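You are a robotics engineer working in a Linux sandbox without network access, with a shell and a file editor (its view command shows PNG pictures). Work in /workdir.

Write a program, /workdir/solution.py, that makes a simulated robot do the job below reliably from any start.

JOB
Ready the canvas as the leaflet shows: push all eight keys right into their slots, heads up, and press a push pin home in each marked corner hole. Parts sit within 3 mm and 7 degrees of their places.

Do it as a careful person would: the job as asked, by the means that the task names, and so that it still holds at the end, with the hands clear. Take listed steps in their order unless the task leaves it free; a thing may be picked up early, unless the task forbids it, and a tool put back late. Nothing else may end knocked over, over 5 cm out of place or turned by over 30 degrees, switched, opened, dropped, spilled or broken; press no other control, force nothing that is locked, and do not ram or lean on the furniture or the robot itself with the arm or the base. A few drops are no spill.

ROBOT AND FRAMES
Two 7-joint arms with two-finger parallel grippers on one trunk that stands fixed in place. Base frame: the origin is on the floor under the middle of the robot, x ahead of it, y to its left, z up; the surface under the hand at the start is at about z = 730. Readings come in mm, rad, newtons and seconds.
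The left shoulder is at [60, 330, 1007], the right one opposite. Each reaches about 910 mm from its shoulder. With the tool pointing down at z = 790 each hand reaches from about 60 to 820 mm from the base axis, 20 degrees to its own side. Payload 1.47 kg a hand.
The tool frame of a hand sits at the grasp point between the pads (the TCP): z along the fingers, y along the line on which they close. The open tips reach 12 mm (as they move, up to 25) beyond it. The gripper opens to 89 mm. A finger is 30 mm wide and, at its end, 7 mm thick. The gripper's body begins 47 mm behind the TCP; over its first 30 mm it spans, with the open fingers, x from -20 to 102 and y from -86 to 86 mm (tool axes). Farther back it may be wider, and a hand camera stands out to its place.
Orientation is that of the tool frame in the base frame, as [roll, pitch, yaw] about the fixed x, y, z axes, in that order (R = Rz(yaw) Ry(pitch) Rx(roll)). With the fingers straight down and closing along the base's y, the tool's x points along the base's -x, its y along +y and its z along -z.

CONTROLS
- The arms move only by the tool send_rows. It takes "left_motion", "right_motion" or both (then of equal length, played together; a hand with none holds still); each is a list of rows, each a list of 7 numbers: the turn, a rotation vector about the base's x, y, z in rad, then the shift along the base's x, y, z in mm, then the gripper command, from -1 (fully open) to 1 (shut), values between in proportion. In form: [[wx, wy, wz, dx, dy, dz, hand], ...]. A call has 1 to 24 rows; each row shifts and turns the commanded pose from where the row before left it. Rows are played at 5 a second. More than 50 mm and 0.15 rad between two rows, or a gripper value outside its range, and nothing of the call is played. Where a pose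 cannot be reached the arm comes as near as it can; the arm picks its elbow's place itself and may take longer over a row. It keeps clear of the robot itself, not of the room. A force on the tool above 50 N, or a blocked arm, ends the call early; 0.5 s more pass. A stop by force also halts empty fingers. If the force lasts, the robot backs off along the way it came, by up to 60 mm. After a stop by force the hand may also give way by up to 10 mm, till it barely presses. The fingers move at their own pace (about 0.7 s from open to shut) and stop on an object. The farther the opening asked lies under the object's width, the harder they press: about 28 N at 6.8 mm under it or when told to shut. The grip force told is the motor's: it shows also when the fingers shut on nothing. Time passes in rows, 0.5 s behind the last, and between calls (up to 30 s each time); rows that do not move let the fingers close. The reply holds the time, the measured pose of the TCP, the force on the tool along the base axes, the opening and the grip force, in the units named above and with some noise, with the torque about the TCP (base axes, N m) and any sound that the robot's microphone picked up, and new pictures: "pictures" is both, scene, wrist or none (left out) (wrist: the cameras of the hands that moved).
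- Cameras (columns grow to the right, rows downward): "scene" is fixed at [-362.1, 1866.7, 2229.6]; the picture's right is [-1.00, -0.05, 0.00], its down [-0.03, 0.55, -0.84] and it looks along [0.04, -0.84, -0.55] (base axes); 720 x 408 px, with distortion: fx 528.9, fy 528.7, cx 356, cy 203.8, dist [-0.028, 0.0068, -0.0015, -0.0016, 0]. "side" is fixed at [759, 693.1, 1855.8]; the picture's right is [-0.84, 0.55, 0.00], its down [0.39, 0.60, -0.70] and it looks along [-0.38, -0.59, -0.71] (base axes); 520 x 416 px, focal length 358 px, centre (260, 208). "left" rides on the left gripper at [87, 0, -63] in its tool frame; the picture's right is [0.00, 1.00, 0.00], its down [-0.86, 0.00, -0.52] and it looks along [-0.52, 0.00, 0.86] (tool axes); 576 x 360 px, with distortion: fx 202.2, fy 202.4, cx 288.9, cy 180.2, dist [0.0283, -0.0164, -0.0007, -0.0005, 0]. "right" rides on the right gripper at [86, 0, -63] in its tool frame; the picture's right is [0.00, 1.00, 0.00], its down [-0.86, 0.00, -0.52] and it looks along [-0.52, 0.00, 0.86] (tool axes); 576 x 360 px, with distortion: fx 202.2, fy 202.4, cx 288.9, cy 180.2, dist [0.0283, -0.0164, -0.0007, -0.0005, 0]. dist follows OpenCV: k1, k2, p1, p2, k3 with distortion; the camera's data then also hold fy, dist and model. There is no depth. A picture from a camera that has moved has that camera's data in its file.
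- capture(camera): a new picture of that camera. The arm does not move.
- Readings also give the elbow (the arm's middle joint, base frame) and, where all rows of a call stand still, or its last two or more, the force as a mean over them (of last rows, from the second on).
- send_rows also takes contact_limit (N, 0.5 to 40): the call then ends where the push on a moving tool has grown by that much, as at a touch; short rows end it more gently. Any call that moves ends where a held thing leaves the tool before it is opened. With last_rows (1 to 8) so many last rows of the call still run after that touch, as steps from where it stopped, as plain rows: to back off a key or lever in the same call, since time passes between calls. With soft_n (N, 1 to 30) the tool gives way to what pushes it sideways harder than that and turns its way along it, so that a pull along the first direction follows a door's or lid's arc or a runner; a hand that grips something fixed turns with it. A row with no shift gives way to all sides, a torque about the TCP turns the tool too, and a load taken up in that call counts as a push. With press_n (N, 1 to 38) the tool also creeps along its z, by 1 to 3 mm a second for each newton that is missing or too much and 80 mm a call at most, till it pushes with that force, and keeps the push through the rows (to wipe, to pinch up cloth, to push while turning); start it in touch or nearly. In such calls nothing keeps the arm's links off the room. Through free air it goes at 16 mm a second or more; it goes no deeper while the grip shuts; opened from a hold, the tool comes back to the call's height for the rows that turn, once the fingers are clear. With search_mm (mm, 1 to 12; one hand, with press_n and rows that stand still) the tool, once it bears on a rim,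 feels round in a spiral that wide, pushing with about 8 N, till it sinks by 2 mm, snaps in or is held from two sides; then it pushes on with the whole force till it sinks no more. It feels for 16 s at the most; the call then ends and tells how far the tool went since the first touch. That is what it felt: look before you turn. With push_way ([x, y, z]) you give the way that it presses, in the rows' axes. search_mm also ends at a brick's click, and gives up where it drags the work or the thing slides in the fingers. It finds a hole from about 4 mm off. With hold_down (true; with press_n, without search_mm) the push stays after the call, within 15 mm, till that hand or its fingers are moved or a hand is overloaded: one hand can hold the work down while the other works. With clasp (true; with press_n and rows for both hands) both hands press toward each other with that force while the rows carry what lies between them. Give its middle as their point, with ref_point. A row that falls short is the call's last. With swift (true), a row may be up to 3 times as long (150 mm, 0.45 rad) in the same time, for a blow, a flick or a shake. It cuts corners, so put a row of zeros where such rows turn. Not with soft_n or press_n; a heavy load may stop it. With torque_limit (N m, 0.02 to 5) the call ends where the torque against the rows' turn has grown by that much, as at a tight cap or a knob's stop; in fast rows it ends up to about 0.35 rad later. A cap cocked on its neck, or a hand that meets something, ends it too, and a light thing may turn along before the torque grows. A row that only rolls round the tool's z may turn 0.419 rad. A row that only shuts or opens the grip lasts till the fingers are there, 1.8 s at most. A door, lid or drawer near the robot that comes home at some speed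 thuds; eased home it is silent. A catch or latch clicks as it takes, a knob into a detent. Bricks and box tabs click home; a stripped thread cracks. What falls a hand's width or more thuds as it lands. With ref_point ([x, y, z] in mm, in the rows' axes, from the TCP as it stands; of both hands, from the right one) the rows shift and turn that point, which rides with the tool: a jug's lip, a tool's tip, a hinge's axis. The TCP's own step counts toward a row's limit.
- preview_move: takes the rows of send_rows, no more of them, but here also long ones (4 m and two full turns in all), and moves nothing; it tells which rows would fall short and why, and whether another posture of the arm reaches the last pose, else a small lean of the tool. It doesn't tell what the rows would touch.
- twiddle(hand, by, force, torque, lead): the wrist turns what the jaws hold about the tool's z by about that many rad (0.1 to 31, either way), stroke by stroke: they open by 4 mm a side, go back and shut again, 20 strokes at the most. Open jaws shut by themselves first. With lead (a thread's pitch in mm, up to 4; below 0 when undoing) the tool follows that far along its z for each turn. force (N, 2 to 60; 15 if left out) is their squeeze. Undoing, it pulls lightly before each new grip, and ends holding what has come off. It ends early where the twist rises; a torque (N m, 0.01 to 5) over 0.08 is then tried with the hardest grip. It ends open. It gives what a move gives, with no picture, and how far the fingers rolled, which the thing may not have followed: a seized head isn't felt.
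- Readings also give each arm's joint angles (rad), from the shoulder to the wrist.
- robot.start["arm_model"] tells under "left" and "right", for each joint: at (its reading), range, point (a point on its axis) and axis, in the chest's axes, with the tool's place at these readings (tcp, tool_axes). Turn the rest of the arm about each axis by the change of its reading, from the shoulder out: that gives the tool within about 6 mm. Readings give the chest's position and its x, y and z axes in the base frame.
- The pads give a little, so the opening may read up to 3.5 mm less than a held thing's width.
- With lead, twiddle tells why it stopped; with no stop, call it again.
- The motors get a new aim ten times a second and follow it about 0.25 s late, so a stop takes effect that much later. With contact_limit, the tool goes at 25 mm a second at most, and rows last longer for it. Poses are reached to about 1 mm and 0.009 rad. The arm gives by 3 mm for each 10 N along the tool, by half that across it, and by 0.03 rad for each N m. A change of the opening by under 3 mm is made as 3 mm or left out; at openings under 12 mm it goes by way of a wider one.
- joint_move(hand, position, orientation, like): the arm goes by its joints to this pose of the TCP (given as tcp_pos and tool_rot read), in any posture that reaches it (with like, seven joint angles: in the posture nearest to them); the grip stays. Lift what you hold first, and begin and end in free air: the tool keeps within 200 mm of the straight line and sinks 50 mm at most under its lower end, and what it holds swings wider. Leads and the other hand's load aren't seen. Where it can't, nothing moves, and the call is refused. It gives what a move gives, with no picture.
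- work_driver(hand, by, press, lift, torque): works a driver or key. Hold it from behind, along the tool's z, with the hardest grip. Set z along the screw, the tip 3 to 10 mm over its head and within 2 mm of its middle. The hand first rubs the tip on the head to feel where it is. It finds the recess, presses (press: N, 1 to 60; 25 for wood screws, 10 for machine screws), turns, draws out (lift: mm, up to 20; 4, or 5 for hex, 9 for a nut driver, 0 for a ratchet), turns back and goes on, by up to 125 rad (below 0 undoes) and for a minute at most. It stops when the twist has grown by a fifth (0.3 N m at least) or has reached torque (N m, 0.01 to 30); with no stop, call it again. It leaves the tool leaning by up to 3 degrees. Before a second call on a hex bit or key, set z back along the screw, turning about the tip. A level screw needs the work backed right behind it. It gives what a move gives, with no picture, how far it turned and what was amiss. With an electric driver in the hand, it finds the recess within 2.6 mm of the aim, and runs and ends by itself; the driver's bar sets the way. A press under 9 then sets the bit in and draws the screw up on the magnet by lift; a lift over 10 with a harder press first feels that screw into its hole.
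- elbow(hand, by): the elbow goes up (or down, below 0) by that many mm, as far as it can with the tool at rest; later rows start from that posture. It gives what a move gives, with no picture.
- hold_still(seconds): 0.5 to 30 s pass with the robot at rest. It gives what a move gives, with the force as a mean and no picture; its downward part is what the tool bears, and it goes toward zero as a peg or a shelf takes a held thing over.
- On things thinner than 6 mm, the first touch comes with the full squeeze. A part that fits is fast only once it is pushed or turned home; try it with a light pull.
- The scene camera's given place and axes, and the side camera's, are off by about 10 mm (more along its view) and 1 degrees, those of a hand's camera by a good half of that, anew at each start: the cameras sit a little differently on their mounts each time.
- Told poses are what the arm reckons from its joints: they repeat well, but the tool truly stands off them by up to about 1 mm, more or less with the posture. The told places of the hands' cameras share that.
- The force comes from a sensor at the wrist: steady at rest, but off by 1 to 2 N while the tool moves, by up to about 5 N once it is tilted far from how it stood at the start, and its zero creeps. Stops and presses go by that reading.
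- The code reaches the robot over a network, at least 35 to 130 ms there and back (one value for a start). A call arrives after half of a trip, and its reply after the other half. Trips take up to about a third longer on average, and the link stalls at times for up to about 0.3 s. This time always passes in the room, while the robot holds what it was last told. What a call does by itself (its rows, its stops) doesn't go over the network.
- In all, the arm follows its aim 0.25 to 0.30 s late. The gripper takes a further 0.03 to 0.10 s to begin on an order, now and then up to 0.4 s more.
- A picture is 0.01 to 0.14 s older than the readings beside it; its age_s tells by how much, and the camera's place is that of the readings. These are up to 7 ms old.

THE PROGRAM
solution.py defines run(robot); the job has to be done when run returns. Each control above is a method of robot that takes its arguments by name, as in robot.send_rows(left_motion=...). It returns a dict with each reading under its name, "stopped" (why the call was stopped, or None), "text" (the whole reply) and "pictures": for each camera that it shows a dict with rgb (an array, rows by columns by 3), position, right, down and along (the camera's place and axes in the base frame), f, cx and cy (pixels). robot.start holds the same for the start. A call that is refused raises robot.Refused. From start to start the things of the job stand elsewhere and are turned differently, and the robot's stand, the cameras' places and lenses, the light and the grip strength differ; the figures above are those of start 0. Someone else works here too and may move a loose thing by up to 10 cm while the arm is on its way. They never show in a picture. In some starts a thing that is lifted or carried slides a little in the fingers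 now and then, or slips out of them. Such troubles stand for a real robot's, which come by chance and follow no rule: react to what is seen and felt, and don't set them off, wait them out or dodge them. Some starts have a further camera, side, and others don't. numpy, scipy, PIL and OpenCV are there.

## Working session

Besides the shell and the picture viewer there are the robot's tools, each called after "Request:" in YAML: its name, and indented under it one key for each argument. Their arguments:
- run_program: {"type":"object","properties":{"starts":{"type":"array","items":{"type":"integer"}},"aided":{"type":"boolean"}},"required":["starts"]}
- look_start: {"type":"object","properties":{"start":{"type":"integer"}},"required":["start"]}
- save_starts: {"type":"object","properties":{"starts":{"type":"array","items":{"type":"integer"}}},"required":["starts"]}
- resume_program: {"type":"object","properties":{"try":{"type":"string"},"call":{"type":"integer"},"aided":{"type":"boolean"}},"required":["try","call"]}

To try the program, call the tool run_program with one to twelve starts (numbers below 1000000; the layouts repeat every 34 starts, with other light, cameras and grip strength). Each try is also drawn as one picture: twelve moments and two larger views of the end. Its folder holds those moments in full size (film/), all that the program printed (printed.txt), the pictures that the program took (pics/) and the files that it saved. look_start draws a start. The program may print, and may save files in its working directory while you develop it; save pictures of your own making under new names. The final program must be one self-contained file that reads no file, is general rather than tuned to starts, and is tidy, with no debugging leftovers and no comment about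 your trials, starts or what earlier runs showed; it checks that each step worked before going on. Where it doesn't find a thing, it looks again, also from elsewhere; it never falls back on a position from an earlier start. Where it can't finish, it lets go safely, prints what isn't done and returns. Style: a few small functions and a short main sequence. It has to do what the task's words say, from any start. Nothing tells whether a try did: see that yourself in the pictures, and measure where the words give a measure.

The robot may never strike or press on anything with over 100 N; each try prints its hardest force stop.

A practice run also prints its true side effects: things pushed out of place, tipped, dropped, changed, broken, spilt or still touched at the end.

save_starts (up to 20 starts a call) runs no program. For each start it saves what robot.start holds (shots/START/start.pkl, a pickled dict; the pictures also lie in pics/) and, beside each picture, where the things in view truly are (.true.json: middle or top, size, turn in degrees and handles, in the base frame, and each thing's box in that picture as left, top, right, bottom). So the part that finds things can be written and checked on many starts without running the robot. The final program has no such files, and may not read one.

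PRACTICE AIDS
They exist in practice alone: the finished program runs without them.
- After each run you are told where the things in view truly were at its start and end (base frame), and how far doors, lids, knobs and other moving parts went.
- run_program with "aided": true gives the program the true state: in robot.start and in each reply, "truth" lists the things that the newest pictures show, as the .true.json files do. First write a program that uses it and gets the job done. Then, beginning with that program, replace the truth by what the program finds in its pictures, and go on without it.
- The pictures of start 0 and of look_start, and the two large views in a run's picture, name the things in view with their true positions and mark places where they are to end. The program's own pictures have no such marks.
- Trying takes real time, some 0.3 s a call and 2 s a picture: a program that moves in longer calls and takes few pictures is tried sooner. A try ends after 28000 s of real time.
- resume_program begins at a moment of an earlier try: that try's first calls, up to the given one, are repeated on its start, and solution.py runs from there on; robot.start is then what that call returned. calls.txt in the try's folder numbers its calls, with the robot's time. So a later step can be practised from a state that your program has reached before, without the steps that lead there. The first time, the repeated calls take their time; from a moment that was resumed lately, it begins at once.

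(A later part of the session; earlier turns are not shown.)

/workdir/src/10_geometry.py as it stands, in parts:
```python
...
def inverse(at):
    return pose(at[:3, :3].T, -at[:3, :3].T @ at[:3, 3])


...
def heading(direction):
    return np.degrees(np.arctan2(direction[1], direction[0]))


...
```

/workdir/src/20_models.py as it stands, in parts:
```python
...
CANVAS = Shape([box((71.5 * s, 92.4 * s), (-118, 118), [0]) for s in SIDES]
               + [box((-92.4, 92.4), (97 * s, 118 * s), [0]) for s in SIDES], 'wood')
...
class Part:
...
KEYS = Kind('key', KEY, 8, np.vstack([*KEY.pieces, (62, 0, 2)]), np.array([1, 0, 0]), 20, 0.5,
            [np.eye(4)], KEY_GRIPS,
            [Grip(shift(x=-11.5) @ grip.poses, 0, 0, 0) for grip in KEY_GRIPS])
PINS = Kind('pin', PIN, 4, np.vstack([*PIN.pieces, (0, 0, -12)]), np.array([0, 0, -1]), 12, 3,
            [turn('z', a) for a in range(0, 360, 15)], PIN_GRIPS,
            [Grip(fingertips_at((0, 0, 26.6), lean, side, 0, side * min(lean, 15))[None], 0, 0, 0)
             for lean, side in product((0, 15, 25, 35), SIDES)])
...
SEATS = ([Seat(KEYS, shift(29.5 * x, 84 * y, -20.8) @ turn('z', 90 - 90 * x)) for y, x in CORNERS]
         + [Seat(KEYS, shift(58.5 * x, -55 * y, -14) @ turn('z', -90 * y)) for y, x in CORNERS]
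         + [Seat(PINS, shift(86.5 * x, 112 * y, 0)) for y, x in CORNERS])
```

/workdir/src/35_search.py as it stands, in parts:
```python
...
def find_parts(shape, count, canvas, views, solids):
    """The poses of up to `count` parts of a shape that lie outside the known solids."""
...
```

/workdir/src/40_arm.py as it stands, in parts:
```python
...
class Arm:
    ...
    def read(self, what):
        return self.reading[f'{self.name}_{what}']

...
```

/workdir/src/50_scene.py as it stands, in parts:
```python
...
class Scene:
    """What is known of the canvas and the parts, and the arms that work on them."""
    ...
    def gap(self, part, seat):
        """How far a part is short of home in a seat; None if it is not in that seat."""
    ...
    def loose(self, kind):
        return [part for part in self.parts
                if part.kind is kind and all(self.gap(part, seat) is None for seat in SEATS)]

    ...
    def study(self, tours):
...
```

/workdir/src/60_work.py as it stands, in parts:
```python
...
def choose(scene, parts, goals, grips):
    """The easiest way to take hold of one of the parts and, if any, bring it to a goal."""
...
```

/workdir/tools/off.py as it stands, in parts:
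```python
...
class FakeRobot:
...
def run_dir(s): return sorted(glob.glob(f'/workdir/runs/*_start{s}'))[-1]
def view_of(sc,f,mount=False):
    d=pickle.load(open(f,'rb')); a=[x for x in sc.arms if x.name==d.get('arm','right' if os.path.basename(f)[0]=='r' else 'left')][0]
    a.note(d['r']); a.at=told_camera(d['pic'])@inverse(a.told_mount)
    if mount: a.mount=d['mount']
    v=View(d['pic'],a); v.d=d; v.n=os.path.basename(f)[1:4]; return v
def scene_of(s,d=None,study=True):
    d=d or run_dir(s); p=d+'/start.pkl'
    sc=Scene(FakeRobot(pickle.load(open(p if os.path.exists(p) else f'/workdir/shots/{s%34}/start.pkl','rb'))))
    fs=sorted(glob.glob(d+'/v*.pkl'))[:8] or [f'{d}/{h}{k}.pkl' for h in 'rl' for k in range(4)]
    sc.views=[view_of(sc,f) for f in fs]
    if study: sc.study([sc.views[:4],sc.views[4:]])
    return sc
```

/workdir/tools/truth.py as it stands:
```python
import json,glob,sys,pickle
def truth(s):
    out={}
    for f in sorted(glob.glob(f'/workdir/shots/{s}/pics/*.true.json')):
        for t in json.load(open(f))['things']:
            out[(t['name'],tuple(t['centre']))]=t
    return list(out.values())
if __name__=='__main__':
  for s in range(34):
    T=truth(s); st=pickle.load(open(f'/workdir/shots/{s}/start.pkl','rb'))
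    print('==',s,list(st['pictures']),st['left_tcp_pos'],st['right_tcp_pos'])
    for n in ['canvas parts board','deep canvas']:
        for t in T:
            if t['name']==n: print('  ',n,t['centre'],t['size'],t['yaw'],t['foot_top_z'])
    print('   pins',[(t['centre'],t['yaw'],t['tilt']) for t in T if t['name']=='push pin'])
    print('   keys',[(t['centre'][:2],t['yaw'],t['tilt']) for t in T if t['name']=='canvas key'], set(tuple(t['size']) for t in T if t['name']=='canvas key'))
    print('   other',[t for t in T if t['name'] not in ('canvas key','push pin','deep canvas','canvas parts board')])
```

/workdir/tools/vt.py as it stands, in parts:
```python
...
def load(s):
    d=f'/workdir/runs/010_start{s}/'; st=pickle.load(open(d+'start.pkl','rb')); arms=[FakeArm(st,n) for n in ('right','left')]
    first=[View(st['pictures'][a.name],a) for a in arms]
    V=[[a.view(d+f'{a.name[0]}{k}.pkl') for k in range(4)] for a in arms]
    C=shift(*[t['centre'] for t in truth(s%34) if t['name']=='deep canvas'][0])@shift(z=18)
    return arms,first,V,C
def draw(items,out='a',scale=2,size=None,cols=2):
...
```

View /workdir/view/a.png

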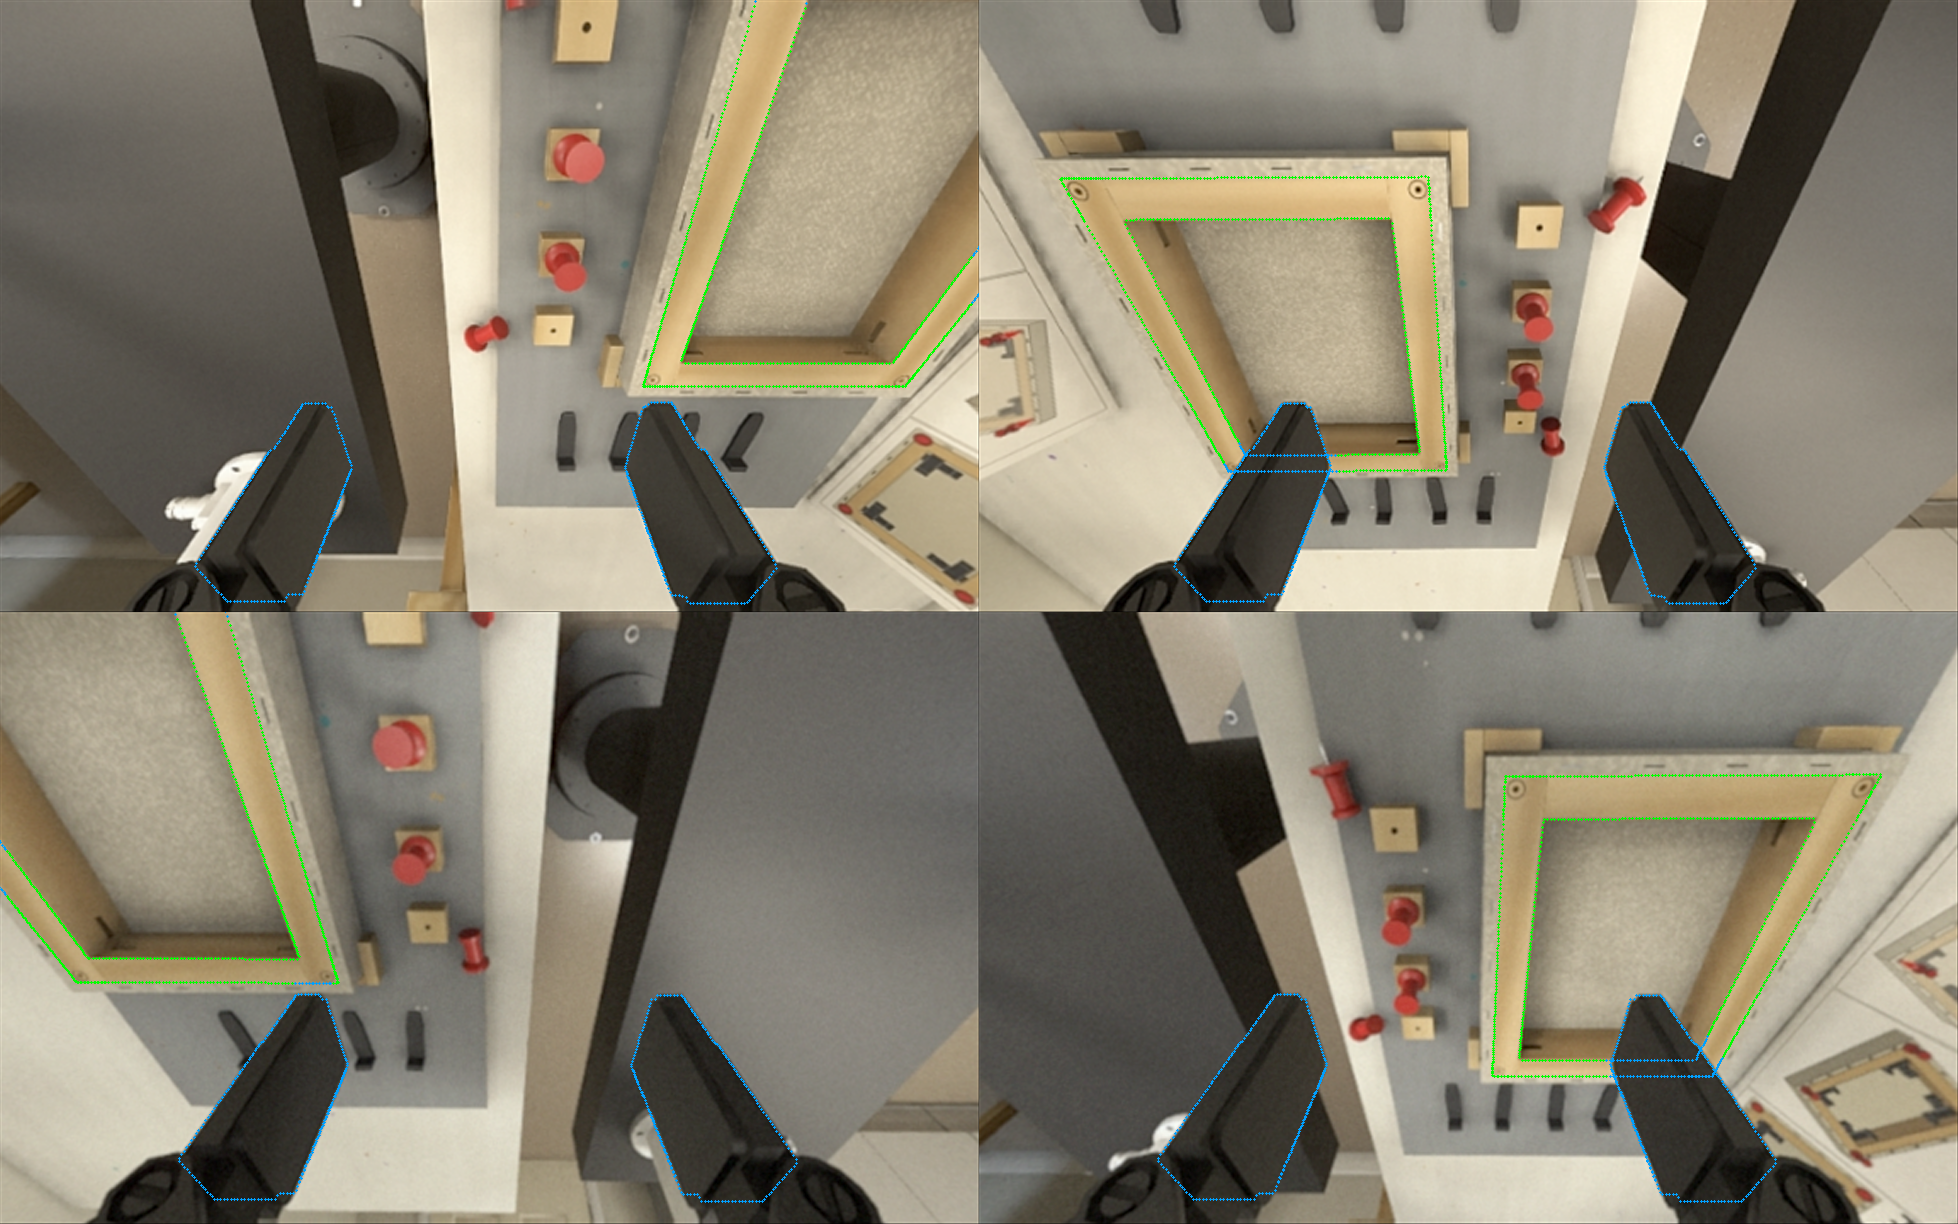

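```bash
cd /workdir && sed -n '/== seat 8/,$p' runs/012_start102/log.txt | grep -v "refit key" | cut -c1-170 | head -90; echo ------; sed -n '/== seat 8/,$p' runs/012_start109/log.txt | grep -v "refit key" | cut -c1-170 | head -70
```

```text
 1751 == seat 8
 1751 PLAN left pin #0 [473. -23. 796.] lean 20@139 camz 0.3 w 1 r 461 -> [715. 116. 817.] lean 20@164 camz 0.3 w 3 r 606
 1770 refit pin 1.00 [-0.38 -0.09  0.02] 0.4
 1775 gripped 17.6 [-0.02 -0.44  0.91] [0.1, -0.3, 0.1]
 1782 v199 canvas 0.88 [ 0.9  -1.55  1.11] -0.26
 1782 load 0.93 n 28 rot [1.01 0.08 0.46] mid [ 0.17 -0.07  0.52] tip [ 0.56  0.59 -0.43]
 1788 pushed [0 0] [-0.51  0.55  7.9 ] [-0.2, -0.5, 0.2] 17.6 True
 1791 v200 canvas 0.87 [-1.19  0.64 -0.56] -0.59
 1791 refit pin 1.00 [-0.91 -0.29  0.42] 1.2
 1791 gaps [8.3]
 1791 PLAN left pin #0 [723. 113. 844.] lean 24@164 camz 0.4 w 3 r 601 -> 
 1796 press 8 [ 0.7  -1.19 -4.91] [-0.9, -1.0, 6.7]  []
 1799 press 24 [  0.2   -1.09 -10.91] [-4.2, -0.1, 21.9]  ['heard: snap']
 1801 press 1 [ -1.    -0.79 -10.41] [0.4, -0.3, 2.2]  []
 1803 v201 canvas 0.98 [ 0.03 -0.21 -0.1 ] -0.59
 1803 refit pin 0.20 [ 0.29 -0.06 -0.09] 0.1
 1803 SETBACK the pin is not in its seat
 1850 == seat 9
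 1850 PLAN left pin #43 [439.  43. 769.] lean 18@-51 camz -0.3 w -3 r 548 -> [532. 124. 814.] lean 50@149 camz 0.8 w -11 r 330
 1871 refit pin 1.00 [-0.2  -0.7   0.01] 0.2
 1876 gripped 18.0 [-0.89 -0.89  0.36] [-2.5, -1.7, 2.5]
 1884 v211 canvas 0.90 [-0.37  0.32  0.32] -0.47
 1884 load 1.00 n 33 rot [ 0.96 -0.12  0.78] mid [-1.02 -0.11 -2.11] tip [-1.59  1.93  0.58]
 1890 pushed [0 0] [ 0.11 -0.04 12.5 ] [-0.7, -0.2, 0.5] 18.0 True
 1894 v212 canvas 0.90 [ 0.07 -0.16 -0.16] -0.53
 1894 load 0.98 n 33 rot [-0.04  0.22 -0.03] mid [ 0.43 -0.06 -0.55] tip [0.01 0.04 0.68]
 1899 pushed [1.6 0. ] [-0.34  0.19 13.26] [-0.5, -0.1, 0.6] 18.0 True
 1903 v213 canvas 0.90 [-0.22  0.03 -0.01] -0.55
 1903 load 0.96 n 32 rot [ 0.   -0.15 -0.03] mid [ 0.48 -0.05 -0.58] tip [-0.19  0.16  0.75]
 1909 pushed [-1.6  0. ] [ 0.11 -0.15 14.08] [-0.9, 0.0, 0.3] 18.0 True
 1913 v214 canvas 0.90 [-0.01  0.24 -0.07] -0.53
 1913 load 0.96 n 33 rot [-0.05  0.04  0.4 ] mid [ 0.35 -0.06 -0.31] tip [0.13 0.19 0.49]
 1919 pushed [0.8 1.4] [-0.3  -0.06 10.91] [-0.4, -0.3, 0.7] 18.0 True
 1923 v215 canvas 0.90 [ 0.12 -0.34  0.22] -0.47
 1923 load 1.00 n 33 rot [0.2  0.52 0.01] mid [ 0.09 -0.06  0.06] tip [ 0.41 -0.09  0.05]
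 1929 pushed [-0.8 -1.4] [-0.22 -0.51 14.3 ] [-0.8, -0.3, 0.4] 18.0 True
 1933 v216 canvas 0.90 [-0.2  -0.47 -0.14] -0.49
 1933 load 1.00 n 33 rot [ 0.2  -0.21 -0.  ] mid [ 0.05 -0.05 -0.05] tip [-0.07  0.17  0.12]
 1939 pushed [-0.8  1.4] [ 0.05  0.23 10.66] [-0.6, -0.6, 0.5] 18.0 True
 1943 v217 canvas 0.91 [0.11 0.44 0.01] -0.46
 1943 load 0.98 n 33 rot [ 0.03 -0.23  0.19] mid [ 0.28 -0.09 -0.37] tip [-0.11  0.28  0.53]
 1948 pushed [ 0.8 -1.4] [ 0.28  0.29 15.45] [-0.6, -0.1, 0.6] 18.0 True
 1952 SETBACK the pin does not go in
 2009 refit pin 0.79 [1.25 0.19 0.01] 1.0
 2009 SETBACK no plan
 2073 refit pin 0.83 [ 0.21 -0.45 -1.01] 2.0
 2073 SETBACK no plan
 2137 refit pin 0.78 [-0.82  0.03  1.32] 2.1
 2137 SETBACK no plan
 2201 refit pin 0.82 [ 0.92  0.54 -0.52] 0.7
 2201 == seat 10
 2201 SETBACK no plan
 2267 refit pin 0.85 [-0.06  0.68  0.47] 0.7
 2267 SETBACK no plan
 2333 refit pin 0.84 [ 0.27 -1.35 -0.93] 1.5
 2333 SETBACK no plan
 2397 refit pin 0.93 [-0.02 -0.02  0.14] 0.6
 2397 SETBACK no plan
 2464 refit pin 0.72 [-0.72  0.81  0.17] 3.3
 2464 == seat 11
 2464 SETBACK no plan
 2530 refit pin 0.69 [ 0.56 -0.87  0.04] 2.1
 2530 SETBACK no plan
 2598 refit pin 0.72 [ 0.85 -0.02 -0.52] 1.3
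 2598 SETBACK no plan
 2664 refit pin 0.77 [-0.27  0.31  0.53] 2.7
 2664 SETBACK no plan
 2728 refit pin 0.88 [-0.57 -0.75 -0.1 ] 1.7
 2792 refit pin 0.81 [-0.39  1.24  0.4 ] 1.7
------
 1814 == seat 8
 1814 SETBACK no plan
 1883 SETBACK no plan
 1952 SETBACK no plan
 2022 SETBACK no plan
 2089 == seat 9
 2089 SETBACK no plan
 2158 SETBACK no plan
 2227 SETBACK no plan
 2296 PLAN left pin #112 [ 287. -108.  769.] lean 39@58 camz 0.6 w -106 r 436 -> [374.  78. 814.] lean 30@-165 camz -0.5 w -109 r 345
 2324 refit pin 1.00 [-4.07  0.24 -0.07] 1.3
 2330 gripped 17.6 [-0.45 -0.08  0.33] [-0.4, 0.5, 0.3]
 2338 v255 canvas 0.92 [ 0.77  0.47 -0.72] 0.04
 2338 load 1.00 n 62 rot [-0.78 -1.22 -0.45] mid [ 0.13  0.05 -0.63] tip [0.14 0.48 0.68]
 2345 pushed [0 0] [ 0.33 -0.26  9.12] [-0.1, 0.5, 0.0] 17.6 True
 2350 v256 canvas 0.92 [-0.09 -0.3   0.  ] 0.12
 2350 load 1.00 n 60 rot [-0.51 -0.91  0.02] mid [-0.09  0.02  0.24] tip [ 0.62  0.47 -0.02]
 2357 pushed [1.6 0. ] [-0.48  0.66  9.42] [-0.2, 1.2, 0.4] 17.6 True
 2361 v257 canvas 0.93 [ 0.35 -1.02  0.01] 0.20
 2361 load 1.00 n 61 rot [-0.82 -0.13  0.06] mid [-0.06  0.02  0.03] tip [0.01 0.51 0.06]
 2368 pushed [-1.6  0. ] [0.56 0.09 9.03] [0.3, 0.2, 0.0] 17.6 True
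 2373 v258 canvas 0.93 [-0.35  0.1  -0.11] 0.20
 2373 load 1.00 n 60 rot [ 0.96 -0.73 -0.01] mid [ 0.02 -0.03  0.12] tip [ 0.58 -0.46  0.04]
 2379 pushed [0.8 1.4] [-0.13  0.27  9.19] [0.5, 0.5, 0.7] 17.6 True
 2384 v259 canvas 0.92 [ 0.47 -0.05  0.13] 0.19
 2384 load 1.00 n 61 rot [-1.11  0.76 -0.15] mid [-0.02  0.04 -0.08] tip [-0.62  0.51  0.04]
 2390 pushed [-0.8 -1.4] [ 0.34 -0.44 12.61] [-0.1, 0.2, 0.9] 17.6 True
 2395 v260 canvas 0.93 [-0.13 -0.26 -0.17] 0.18
 2395 load 1.00 n 61 rot [-0.05  0.04  0.13] mid [ 0.06 -0.    0.01] tip [-0.08  0.02  0.02]
 2402 pushed [-0.8  1.4] [0.54 0.16 9.14] [0.0, 0.3, 0.1] 17.6 True
 2407 v261 canvas 0.92 [ 0.4  -0.    0.36] 0.17
 2407 load 1.00 n 62 rot [-0.19  0.52  0.03] mid [ 0.16  0.   -0.16] tip [-0.53 -0.01  0.06]
 2413 pushed [ 0.8 -1.4] [-0.96  0.77  8.55] [-0.1, 0.6, 0.3] 17.6 True
 2417 SETBACK the pin does not go in
 2479 == seat 10
 2479 SETBACK no plan
 2572 PLAN right pin #79 [ 285. -110.  770.] lean 18@75 camz -0.2 w -12 r 382 -> [ 547. -147.  812.] lean 50@-165 camz 0.8 w -8 r 335
 2577 refit pin 1.00 [-1.02 -0.3   0.3 ] 1.7
 2584 gripped 17.6 [-1.52  1.14  0.08] [-4.0, 0.7, -0.6]
 2592 v279 canvas 0.77 [4.24 6.2  0.62] 0.03
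 2592 load 1.00 n 30 rot [ 1.14 -2.6   1.33] mid [-1.44 -0.01 -1.51] tip [-3.84  0.07 -0.27]
 2598 pushed [0 0] [-0.29  0.36 14.63] [0.5, -1.1, -1.0] 17.6 True
 2603 v280 canvas 0.75 [-0.42 -0.15  0.05] 0.03
 2603 load 0.97 n 30 rot [ 0.06 -0.47  0.02] mid [ 0.11 -0.01  0.1 ] tip [-0.15  0.    0.01]
 2609 pushed [1.6 0. ] [-0.31  0.65 14.48] [0.3, -1.0, -1.1] 17.6 True
 2614 v281 canvas 0.76 [-0.07  0.02  0.06] 0.01
 2614 load 0.97 n 30 rot [-0.05 -0.07  0.18] mid [-0.04  0.01 -0.02] tip [-0.1   0.02 -0.01]
 2620 pushed [-1.6  0. ] [-0.53 -0.1  14.23] [0.6, -1.2, -1.2] 17.6 True
 2625 v282 canvas 0.75 [ 0.09 -0.29  0.04] 0.03
 2625 load 0.97 n 30 rot [-0.09  0.    0.16] mid [-0.01  0.02  0.01] tip [-0.    0.02 -0.  ]
 2631 pushed [0.8 1.4] [ 0.23  0.45 14.19] [0.8, -0.8, -1.4] 17.6 True
 2636 v283 canvas 0.76 [-0.22 -0.18  0.05] 0.03
 2636 load 0.98 n 30 rot [-0.06 -0.06 -0.13] mid [ 0.   -0.02  0.01] tip [-0.02 -0.07  0.  ]
 2642 pushed [-0.8 -1.4] [ 0.04  0.15 14.03] [0.8, -1.3, -1.4] 17.6 True
 2647 v284 canvas 0.75 [ 0.01 -0.09  0.05] 0.01
 2647 load 0.98 n 30 rot [ 0.01 -0.06 -0.04] mid [ 0.01 -0.01  0.01] tip [-0.03 -0.02  0.01]
 2653 pushed [-0.8  1.4] [-0.64 -0.22 14.23] [0.6, -1.0, -1.3] 17.6 True
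 2658 v285 canvas 0.76 [0.08 0.55 0.1 ] 0.01
 2658 load 0.98 n 30 rot [ 0.06 -0.02 -0.04] mid [-0.01 -0.03 -0.02] tip [-0.06  0.02  0.02]
 2664 pushed [ 0.8 -1.4] [ 0.27  0.06 13.92] [0.7, -1.3, -1.2] 17.6 True
 2668 SETBACK the pin does not go in
 2748 PLAN right pin #63 [ 288. -113.  770.] lean 17@35 camz -0.3 w -2 r 386 -> [ 551. -146.  812.] lean 50@-164 camz 0.8 w -7 r 338
 2753 refit pin 1.00 [-1.79 -0.85  0.23] 0.7
 2760 gripped 17.6 [ 1.19 -0.17  1.61] [3.0, -2.4, 3.6]
 2768 v295 canvas 0.75 [2.96 2.73 3.4 ] -0.01
 2768 load 0.99 n 30 rot [ 1.3  -0.04  1.92] mid [-1.01  0.02 -0.87] tip [-1.66  0.92 -0.2 ]
 2774 pushed [0 0] [-0.22  0.1  13.25] [0.3, -1.1, -1.0] 17.6 True
 2779 v296 canvas 0.82 [-0.04 -2.67  2.06] -0.08
 2779 load 0.97 n 32 rot [0.31 0.45 0.16] mid [ 0.09 -0.01 -0.28] tip [0.04 0.24 0.27]
 2786 pushed [1.6 0. ] [-0.78  0.3   8.19] [0.4, -1.0, -1.5] 17.6 True
```

```bash
cd /workdir && cat tools/exp1.py tools/exp2.py; grep -il search_mm runs/*/solution.py; head -40 runs/012_start109/log.txt | cut -c1-170
```

```text
def pins(a): 
    r=a.robot.send_rows(**{a.name+'_motion':a.rows([a.at])},pictures='wrist'); print('   ',[(t['centre'],t['tilt'],t['foot_top_z']) for t in r['truth'] if t['name']=='push pin' and t['centre'][2]>770], [t['centre'] for t in r['truth'] if t['name']=='deep canvas'])
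def sh(a,tag): print(tag,a.read('tcp_pos'),'cmd',a.at[:3,3],'F',a.read('wrist_force'),a.read('torque'),'w',a.read('width'),a.reading['stopped'] or '', [l for l in a.reading['text'].split('\n') if not l.startswith(('left','right','clock','chest','truth'))])
def run(robot):
    robot.start.setdefault('arm_model',pickle.load(open('/workdir/shots/7/start.pkl','rb'))['arm_model'])
    r=robot.hold_still(seconds=.5); robot.start.update({k:v for k,v in r.items() if k!='pictures'}); robot.start['pictures']=robot.capture(camera='right')['pictures']
    a=Arm(robot,'right'); C=np.array([480,-30,777.])
    H=tool_pose(C+[-86.5,-112,28-12+25],180-45)
    a.opening=0; a.slide(shift(z=22)@H); a.slide(shift(z=17)@H); sh(a,'over')
    for n in (10,18,26,34):
        a.follow([a.at]*10,press_n=n,soft_n=1); sh(a,f'press{n}'); a.at=a.measured()
    a.slide(shift(z=40)@H); pins(a)
    a.opening=32; P=np.array([325,0,764.]); T=tool_pose(P+[0,0,20-12+25],180-45)
    a.slide(shift(z=50)@H); go(a,shift(z=70)@T); a.slide(shift(z=20)@T); a.at=a.measured(); a.slide(T); a.set_opening(0); sh(a,'grip'); G=a.measured()[:3,3]-P
    a.slide(shift(z=70)@T)
    H=tool_pose(C+[-86.5,112,8]+G,180-45)
    go(a,shift(z=32)@H); a.slide(shift(z=15)@H); a.at=a.measured(); a.slide(shift(z=13)@H); sh(a,'hover'); print('home',H[:3,3]); F0=np.array(a.read('wrist_force'))
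    for k in range(22):
        F=a.read('wrist_force')-F0
        a.slide(shift(*F[:2]*.6,-1.5)@a.at); sh(a,f'push dz {a.measured()[2,3]-H[2,3]:.1f}')
        if a.read('wrist_force')[2]>24 or a.measured()[2,3]-H[2,3]<-3: break
    pins(a)
    a.slide(a.measured()); a.set_opening(30); a.slide(shift(z=40)@H); pins(a)
    a.set_opening(0); a.slide(shift(z=17)@H)
    for k in range(14):
        F=a.read('wrist_force')-F0
        a.slide(shift(*F[:2]*.6,-2.5)@a.at); sh(a,f'press dz {a.measured()[2,3]-777-24.5-28:.1f}')
        if a.read('wrist_force')[2]>40: break
    a.slide(shift(z=60)@H); pins(a)
def run(robot):
    L,R=Arm(robot,'left'),Arm(robot,'right')
    tr=robot.start['truth']; C=np.array([t['centre'] for t in tr if t['name']=='deep canvas'][0])+[0,0,18]
    pickle.dump(robot.start,open('start.pkl','wb'))
    park=lambda a: tool_pose([400,a.side*520,1020],a.side*-90)
    go(L,park(L))
    for a in (R,L):
        for k,(x,y,out) in enumerate(((-210,-20,1),(-100,130,1),(20,330,-1),(-90,150,-1))):
            T=tool_pose([0,0,0],-90*out*a.side); T[:3,3]=C+[x,a.side*y,185]-(T@a.mount)[:3,3]
            go(a,T); shot(a,f'{a.name[0]}{k}')
        if a is R: go(a,park(a))
    print(a.reading['clock'])
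   48 == seat 0
   48 PLAN left key #7 [347. 213. 770.] lean 1@-25 camz -0.0 w 18 r 316 -> [509.  47. 784.] lean 0@97 camz -0.0 w 123 r 531
   62 refit key 0.99 [-0.31  0.25 -0.07] 0.2
   68 gripped 0.0 [0.53 0.37 0.15] [0.2, 0.0, 0.3]
   68 SETBACK the grip on a key failed
  120 PLAN left key #7 [395. 212. 769.] lean 1@20 camz -0.0 w 24 r 357 -> [509.  48. 784.] lean 0@137 camz -0.0 w 123 r 530
  134 refit key 0.99 [-0.77  0.25  0.17] 0.4
  140 gripped 8.0 [-0.84 -0.05 -0.19] [0.1, -0.1, 3.5]
  148 v18 canvas 0.85 [-1.07  0.63  0.48] 0.09
  148 load 1.00 n 102 rot [-0.37  0.93  0.21] mid [-0.12  0.08 -0.35] tip [ 0.14 -0.23  0.85]
  158 pushed [0 0] [ 0.78  0.4  -0.15] [-0.6, -0.7, 0.1] 8.0 False
  162 v19 canvas 0.86 [-0.39 -0.05 -0.22] -0.03
  162 refit key 1.00 [-0.87  0.98 -0.1 ] 1.7
  162 gaps [0.1]
  162 == seat 1
  162 PLAN left key #21 [338. 284. 772.] lean 9@-179 camz 0.1 w 8 r 245 -> [449.  49. 787.] lean 10@90 camz 0.2 w -58 r 458
  167 refit key 1.00 [-0.05  0.53  0.14] 0.4
  174 gripped 8.0 [ 0.04 -0.06  0.04] [-0.1, 0.2, 0.3]
  182 v21 canvas 0.67 [0.42 0.49 0.47] 0.01
  182 load 1.00 n 72 rot [-0.4   0.98  0.23] mid [ 0.47  0.06 -0.23] tip [-0.08 -0.27  0.54]
  191 pushed [0 0] [ 0.56 -0.02  0.47] [2.1, -0.2, 0.2] 8.0 False
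  196 v22 canvas 0.80 [-0.72  0.65 -0.13] 0.11
  196 refit key 0.56 [ 0.27  0.01 -0.5 ] 1.0
  196 SETBACK the key is not in its seat
  248 refit key 0.62 [ 0.84 -1.16 -1.75] 2.1
  248 PLAN left key #21 [466. 212. 772.] lean 11@172 camz 0.2 w 13 r 376 -> [449.  49. 787.] lean 10@90 camz 0.2 w -58 r 457
  268 refit key 1.00 [-0.36  0.28  0.3 ] 0.9
  274 gripped 8.0 [0.42 0.14 0.18] [-0.1, 0.0, 0.4]
  282 v32 canvas 0.69 [-1.29  0.77  0.69] 0.09
  282 load 1.00 n 71 rot [-0.15  0.62  0.06] mid [ 0.27  0.04 -0.18] tip [-0.04 -0.24  0.28]
  287 SETBACK the left hand was held up
  352 refit key 0.61 [ 0.53 -0.46 -0.67] 0.6
  352 PLAN left key #21 [467. 209. 771.] lean 12@170 camz 0.2 w 14 r 376 -> [449.  49. 786.] lean 10@90 camz 0.2 w -58 r 456
  373 refit key 1.00 [-0.29  0.01  0.38] 1.1
  380 gripped 8.0 [-0.37  0.55  0.29] [0.0, -0.2, 3.4]
  388 v42 canvas 0.69 [-0.88  0.29  0.78] 0.09
  388 load 1.00 n 65 rot [-0.28 -1.77  0.12] mid [ 0.2   0.06 -0.41] tip [-0.08  0.36  0.98]
  392 SETBACK the left hand was held up
  456 refit key 0.58 [ 0.2  -0.15 -0.49] 1.3
  456 PLAN left key #21 [466. 209. 771.] lean 10@171 camz 0.2 w 14 r 380 -> [449.  49. 787.] lean 10@90 camz 0.2 w -58 r 457
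```

```bash
cd /workdir && cat > tools/t_plan.py <<'EOF'
exec(open('/workdir/tools/off.py').read())
def layout_scene(L):
    sc=Scene(FakeRobot(pickle.load(open(f'/workdir/shots/{L}/start.pkl','rb'))))
    sc.canvas,P=pickle.load(open(f'/workdir/view/layout{L}.pkl','rb'))
    sc.parts=[Part(KEYS if n=='key' else PINS,at) for n,at in P]
    sc.make_way=lambda arm=None:None
    for a in sc.arms: a.at=a.rest; a.reaches=lambda *s:True
    return sc
if sys.argv[1:]:
  for L in map(int,sys.argv[1:]):
    sc=layout_scene(L); print('== layout',L,sc.canvas[:3,3])
    for seat in SEATS:
        t=time.time(); plan=choose(sc,sc.loose(seat.kind),[sc.canvas@seat.at],seat.kind.grips)
        if plan: plan.part.at=plan.goal
        else: print('NO PLAN',[(p.at[:3,3].round(),p.at[:3,2]) for p in sc.loose(seat.kind)],'%.1fs'%(time.time()-t))
EOF
python3 tools/t_plan.py 0 1 2 3 4 6 8 9 2>&1 | grep -v " key " | cut -c1-220; grep -n "seat 7" -A12 runs/012_start109/log.txt | cut -c1-150
```

```text
== layout 0 [630.14  19.71 776.84]
    0 PLAN left pin #0 [471.  -7. 796.] lean 20@142 camz 0.3 w 4 r 449 -> [712. 133. 817.] lean 20@165 camz 0.3 w 2 r 598
    0 PLAN left pin #65 [437.  58. 771.] lean 18@-28 camz -0.3 w -1 r 541 -> [524. 137. 811.] lean 50@165 camz 0.8 w 12 r 318
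NO PLAN [(array([455., 142., 752.]), array([-0.25, -0.96, -0.1 ])), (array([404., -96., 741.]), array([ 0.52, -0.85, -0.08]))] 3.0s
NO PLAN [(array([455., 142., 752.]), array([-0.25, -0.96, -0.1 ])), (array([404., -96., 741.]), array([ 0.52, -0.85, -0.08]))] 1.7s
== layout 1 [579.87 120.26 776.37]
    0 PLAN left pin #0 [422. 151. 796.] lean 10@158 camz 0.2 w 5 r 365 -> [664. 233. 817.] lean 10@166 camz 0.2 w -6 r 572
    0 PLAN left pin #0 [423.  91. 797.] lean 10@149 camz 0.2 w 4 r 394 -> [491. 233. 817.] lean 10@166 camz 0.2 w -3 r 403
    0 PLAN left pin #46 [384. 222. 768.] lean 27@64 camz -0.4 w 53 r 374 -> [652.  16. 811.] lean 40@150 camz 0.6 w -3 r 511
    0 PLAN right pin #89 [362.  20. 760.] lean 60@-160 camz 0.8 w -62 r 321 -> [493. -13. 811.] lean 50@-90 camz -0.8 w -106 r 453
== layout 2 [629.58 -30.14 776.8 ]
    0 PLAN left pin #0 [471.   2. 797.] lean 20@149 camz 0.3 w 8 r 444 -> [712.  83. 817.] lean 20@165 camz 0.3 w 7 r 614
    0 PLAN left pin #0 [473. -58. 797.] lean 10@132 camz 0.2 w -4 r 527 -> [541.  83. 818.] lean 10@150 camz 0.2 w -3 r 501
    0 PLAN right pin #96 [ 444. -191.  771.] lean 28@-20 camz -0.5 w -38 r 504 -> [ 699. -147.  816.] lean 40@-165 camz 0.6 w -1 r 506
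NO PLAN [(array([489.,  78., 752.]), array([ 0.77, -0.63, -0.04]))] 1.3s
== layout 3 [629.62 -79.39 776.26]
    0 PLAN left pin #0 [471. -46. 796.] lean 19@141 camz 0.3 w 4 r 476 -> [712.  35. 816.] lean 20@150 camz 0.3 w -7 r 634
    0 PLAN right pin #0 [ 473. -111.  797.] lean 9@-145 camz 0.2 w 5 r 429 -> [541.  32. 817.] lean 10@-150 camz 0.2 w -8 r 562
    0 PLAN right pin #102 [ 442. -220.  772.] lean 27@-21 camz -0.5 w -42 r 493 -> [ 697. -197.  814.] lean 40@-165 camz 0.6 w 4 r 493
NO PLAN [(array([436.,   3., 751.]), array([-0.55, -0.66, -0.51]))] 0.2s
== layout 4 [580.25 -30.2  776.98]
    0 PLAN left pin #0 [424.   2. 797.] lean 10@135 camz 0.2 w -1 r 450 -> [664.  82. 818.] lean 10@165 camz 0.2 w 8 r 613
    0 PLAN left pin #0 [424. -59. 797.] lean 9@135 camz 0.2 w 4 r 493 -> [492.  83. 818.] lean 10@150 camz 0.2 w -0 r 457
    0 PLAN right pin #0 [ 423. -116.  797.] lean 9@-155 camz 0.2 w 0 r 383 -> [ 664. -143.  818.] lean 10@-165 camz 0.2 w -2 r 593
    0 PLAN right pin #36 [389.  69. 769.] lean 8@16 camz -0.1 w -60 r 548 -> [ 480. -150.  814.] lean 60@-150 camz 0.9 w 13 r 255
== layout 6 [529.77  69.35 776.9 ]
    0 PLAN left pin #0 [373. 101. 797.] lean 9@148 camz 0.2 w 5 r 349 -> [614. 182. 818.] lean 10@165 camz 0.2 w 0 r 533
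NO PLAN [(array([339.,  29., 752.]), array([-0.76, -0.39, -0.52])), (array([381., 196., 753.]), array([ 0.96, -0.29, -0.07])), (array([338., -28., 751.]), array([-0.68,  0.53, -0.5 ]))] 1.4s
NO PLAN [(array([339.,  29., 752.]), array([-0.76, -0.39, -0.52])), (array([381., 196., 753.]), array([ 0.96, -0.29, -0.07])), (array([338., -28., 751.]), array([-0.68,  0.53, -0.5 ]))] 1.3s
NO PLAN [(array([339.,  29., 752.]), array([-0.76, -0.39, -0.52])), (array([381., 196., 753.]), array([ 0.96, -0.29, -0.07])), (array([338., -28., 751.]), array([-0.68,  0.53, -0.5 ]))] 1.3s
== layout 8 [630.53 120.   776.54]
    0 PLAN left pin #0 [473. 152. 797.] lean 10@150 camz 0.2 w -6 r 410 -> [714. 233. 817.] lean 10@164 camz 0.2 w -7 r 620
    0 PLAN left pin #0 [473.  92. 797.] lean 10@151 camz 0.2 w -1 r 437 -> [541. 232. 817.] lean 10@164 camz 0.2 w -4 r 451
NO PLAN [(array([438.,  31., 751.]), array([-0.86, -0.03, -0.51])), (array([401., 168., 741.]), array([ 0.55,  0.83, -0.09]))] 1.1s
NO PLAN [(array([438.,  31., 751.]), array([-0.86, -0.03, -0.51])), (array([401., 168., 741.]), array([ 0.55,  0.83, -0.09]))] 1.5s
== layout 9 [680.4  -80.61 776.74]
    0 PLAN left pin #0 [ 521. -106.  795.] lean 30@134 camz 0.5 w -3 r 512 -> [761.  35. 816.] lean 30@150 camz 0.5 w -9 r 639
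    0 PLAN right pin #41 [464. -48. 760.] lean 56@-170 camz 0.8 w -45 r 337 -> [577.  36. 811.] lean 50@165 camz -0.8 w 114 r 534
NO PLAN [(array([497.,   4., 753.]), array([ 0.09,  0.99, -0.13])), (array([ 467., -204.,  742.]), array([-0.67,  0.74, -0.11]))] 2.2s
NO PLAN [(array([497.,   4., 753.]), array([ 0.09,  0.99, -0.13])), (array([ 467., -204.,  742.]), array([-0.67,  0.74, -0.11]))] 2.4s
112: 1560 == seat 7
113- 1560 SETBACK no loose key is to be seen
114- 1606 refit key 0.32 [ 1.02  2.78 -3.54] 5.2
115- 1606 SETBACK no loose key is to be seen
116- 1678 SETBACK no loose key is to be seen
117- 1747 SETBACK no loose key is to be seen
118- 1814 == seat 8
119- 1814 SETBACK no plan
120- 1883 SETBACK no plan
121- 1952 SETBACK no plan
122- 2022 SETBACK no plan
123- 2089 == seat 9
124- 2089 SETBACK no plan
```

View /workdir/runs/012_start109/film.png

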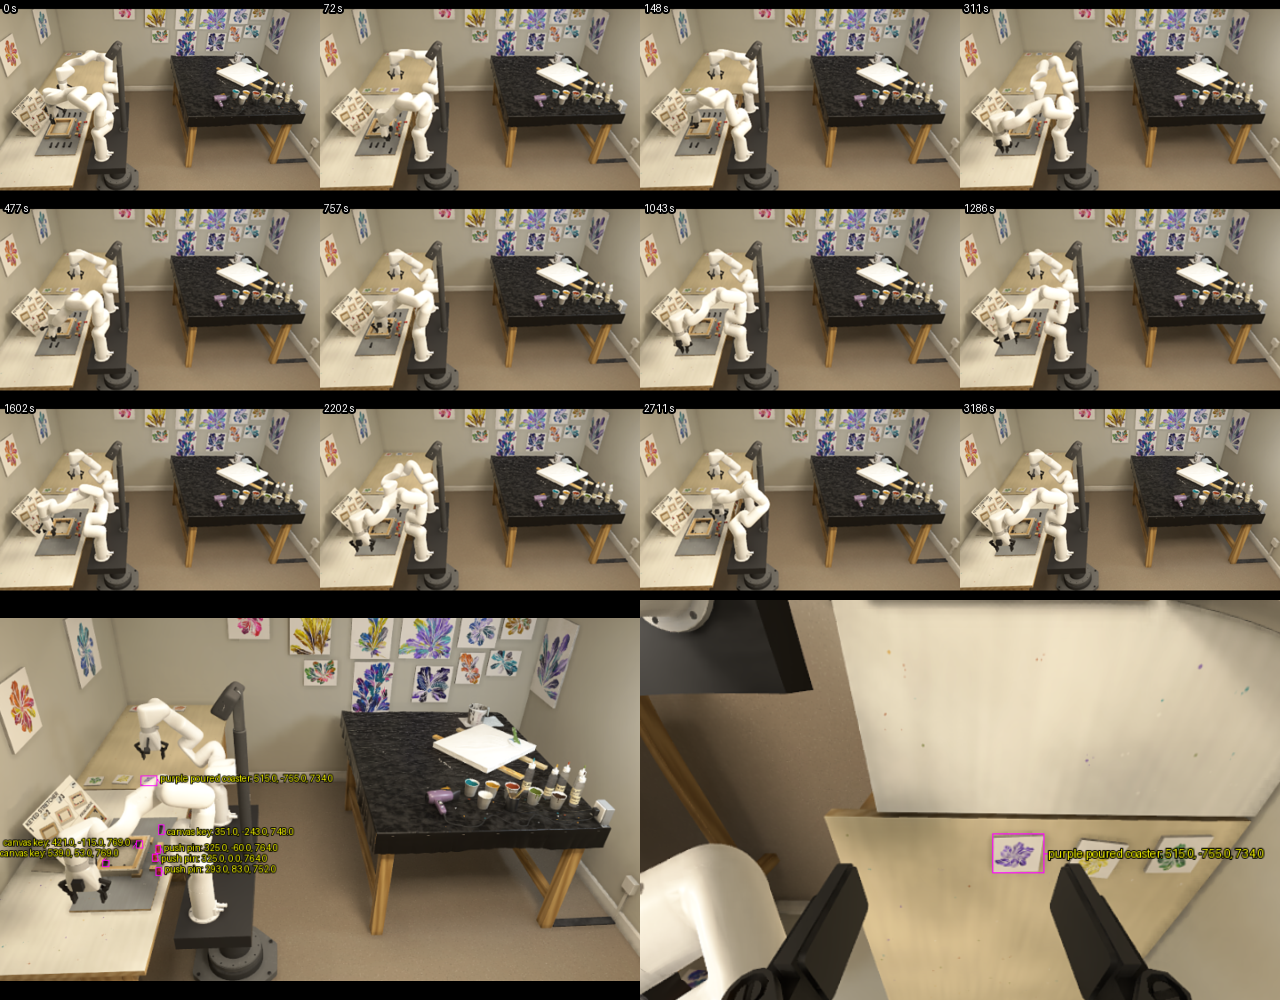

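```bash
cd /workdir && grep -n " v[0-9]* canvas" runs/012_start109/log.txt | sed -n '12,20p' | cut -c1-100; cat > /tmp/t.py <<'EOF'
exec(open('/workdir/tools/off.py').read())
d=run_dir(109); sc=scene_of(109,d,True)
fs=sorted(glob.glob(d+'/v*.pkl'))
for n in range(160,225):
    x=pickle.load(open(fs[n],'rb')); print(n,x['arm'][0],round(x['r']['clock']),end=' | ')
EOF
python3 /tmp/t.py
```

```text
76:  994 v102 canvas 0.87 [-0.41  0.42  0.74] 0.28
79: 1010 v103 canvas 0.93 [ 0.07  0.4  -0.44] 0.03
92: 1311 v137 canvas 0.92 [ 4.15 -1.06  4.68] -0.84
95: 1324 v138 canvas 0.95 [ 0.48 -0.55  0.08] -0.79
106: 1546 v164 canvas 0.93 [ 3.12 -0.17  3.02] -0.59
109: 1560 v165 canvas 0.95 [ 0.11  0.12 -0.1 ] -0.59
130: 2338 v255 canvas 0.92 [ 0.77  0.47 -0.72] 0.04
133: 2350 v256 canvas 0.92 [-0.09 -0.3   0.  ] 0.12
136: 2361 v257 canvas 0.93 [ 0.35 -1.02  0.01] 0.20
160 l 1495 | 161 l 1502 | 162 l 1505 | 163 r 1533 | 164 r 1546 | 165 r 1560 | 166 r 1566 | 167 r 1570 | 168 r 1578 | 169 r 1581 | 170 l 1593 | 171 l 1596 | 172 l 1603 | 173 l 1606 | 174 r 1637 | 175 r 1640 | 176 r 1649 | 177 r 1652 | 178 l 1665 | 179 l 1667 | 180 l 1675 | 181 l 1678 | 182 r 1707 | 183 r 1710 | 184 r 1718 | 185 r 1722 | 186 l 1734 | 187 l 1737 | 188 l 1744 | 189 l 1747 | 190 r 1776 | 191 r 1779 | 192 r 1786 | 193 r 1789 | 194 l 1801 | 195 l 1804 | 196 l 1811 | 197 l 1814 | 198 r 1844 | 199 r 1847 | 200 r 1855 | 201 r 1858 | 202 l 1870 | 203 l 1872 | 204 l 1880 | 205 l 1883 | 206 r 1914 | 207 r 1917 | 208 r 1924 | 209 r 1927 | 210 l 1939 | 211 l 1942 | 212 l 1949 | 213 l 1952 | 214 r 1983 | 215 r 1986 | 216 r 1993 | 217 r 1996 | 218 l 2008 | 219 l 2011 | 220 l 2019 | 221 l 2022 | 222 r 2051 | 223 r 2054 | 224 r 2061 | 
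```

```bash
cd /workdir && cat > /tmp/t.py <<'EOF'
exec(open('/workdir/tools/off.py').read())
d=run_dir(109); sc=scene_of(109,d,True)
V=[view_of(sc,f'{d}/v{n:03}.pkl') for n in range(198,206)]
find_parts.log=[]
sc.study([V[:4],V[4:]]); print(sc.canvas[:3,3],heading(sc.canvas[:3,0]))
for l in find_parts.log: print(round(float(l[0]),2),l[1],l[2][:2])
for p in sc.parts: print(p.kind.name,(inverse(sc.canvas)@p.at)[:3,3],p.at[:3,2],[sc.gap(p,s) for s in SEATS if sc.gap(p,s) is not None])
sc.make_way=lambda arm=None:None
for a in sc.arms: a.at=a.rest; a.reaches=lambda *s:True
print(choose(sc,sc.loose(PINS),[sc.canvas@SEATS[8].at],PINS.grips))
draw([(v,[(p.kind.shape,p.at) for p in sc.parts]+[(CANVAS,sc.canvas)]) for v in (V[1],V[3],V[4],V[7])],cols=2,scale=1.7)
EOF
python3 /tmp/t.py
```

```text
[478.67 -28.81 775.64] 0.09234421478101823
0.9 [-152   33   -3] [0.42, 0.38]
0.9 [-152  -27   -9] [0.59, 0.4]
0.9 [-206  -99  -36] [0.67, 0.5]
0.89 [-152  -30    6] [0.6, 0.41]
0.87 [-185  114  -24] [0.81, 0.78]
0.84 [-194  -87  -30] [0.67, 0.47]
0.81 [-152   30   12] [0.47, 0.42]
0.75 [-152   24  -15] [0.43, 0.36]
0.59 [-152  -42   -6] [0.55, 0.4]
0.58 [-152   42  -15] [0.36, 0.35]
0.55 [-152   18    0] [0.28, 0.28]
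0.51 [-197 -102  -24] [0.7, 0.51]
0.48 [-155  -21   18] [0.45, 0.44]
0.48 [-152  -15    0] [0.54, 0.38]
0.46 [-158   30   27] [0.35, 0.33]
0.43 [-146    6   27] [0.26, 0.2]
0.91 [-125 -240  -30] [0.68, 0.51]
0.87 [-125 -225  -30] [0.68, 0.6]
0.87 [-53 -72  -9] [0.34, 0.31]
0.87 [-53 -57  -6] [0.32, 0.32]
0.87 [ 55  66 -12] [0.35, 0.35]
0.85 [-125 -210  -27] [0.68, 0.58]
0.82 [-125 -195  -27] [0.68, 0.52]
0.8 [ 64  57 -21] [0.35, 0.31]
0.79 [-47 -57 -21] [0.31, 0.31]
0.78 [  28 -189  -27] [0.61, 0.56]
0.76 [-50  75 -12] [0.28, 0.27]
0.76 [-131  -93  -30] [0.32, 0.27]
0.76 [-41 -78 -18] [0.34, 0.33]
0.73 [58 54 -3] [0.32, 0.3]
0.72 [ 46  78 -15] [0.36, 0.32]
0.71 [  37 -177  -30] [0.61, 0.56]
0.71 [-26  81 -12] [0.3, 0.27]
0.69 [-179  -93  -30] [0.3, 0.29]
0.69 [-176   84  -30] [0.28, 0.22]
0.68 [-41  78 -24] [0.38, 0.28]
pin [-187.47  120.52  -25.37] [ 0.18 -0.98 -0.02] []
pin [-208.42 -102.33  -38.11] [0.65 0.63 0.41] []
 1883 PLAN left pin #89 [ 284. -111.  766.] lean 38@59 camz 0.5 w -103 r 437 -> [551.  75. 809.] lean 30@-150 camz -0.5 w -110 r 498
Plan(arm=<offline.Arm object at 0x7fc2e9f5ad50>, part=<offline.Part object at 0x7fc2e9f734d0>, opening=31.7, width=17.7, hold=array([[  0.  ,  -1.  ,  -0.  ,   0.  ],
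       [ -0.87,  -0.  ,   0.5 , -16.09],
       [ -0.5 ,   0.  ,  -0.87,  33.87],
       [  0.  ,   0.  ,   0.  ,   1.  ]]), start=array([[   0.57,    0.5 ,    0.65,  270.33],
       [  -0.77,    0.05,    0.63, -131.55],
       [   0.28,   -0.87,    0.41,  738.19],
       [   0.  ,    0.  ,    0.  ,    1.  ]]), goal=array([[  0.5 ,   0.87,   0.  , 564.99],
       [ -0.87,   0.5 ,   0.  ,  83.33],
       [  0.  ,  -0.  ,   1.  , 775.24],
       [  0.  ,   0.  ,   0.  ,   1.  ]]))
```

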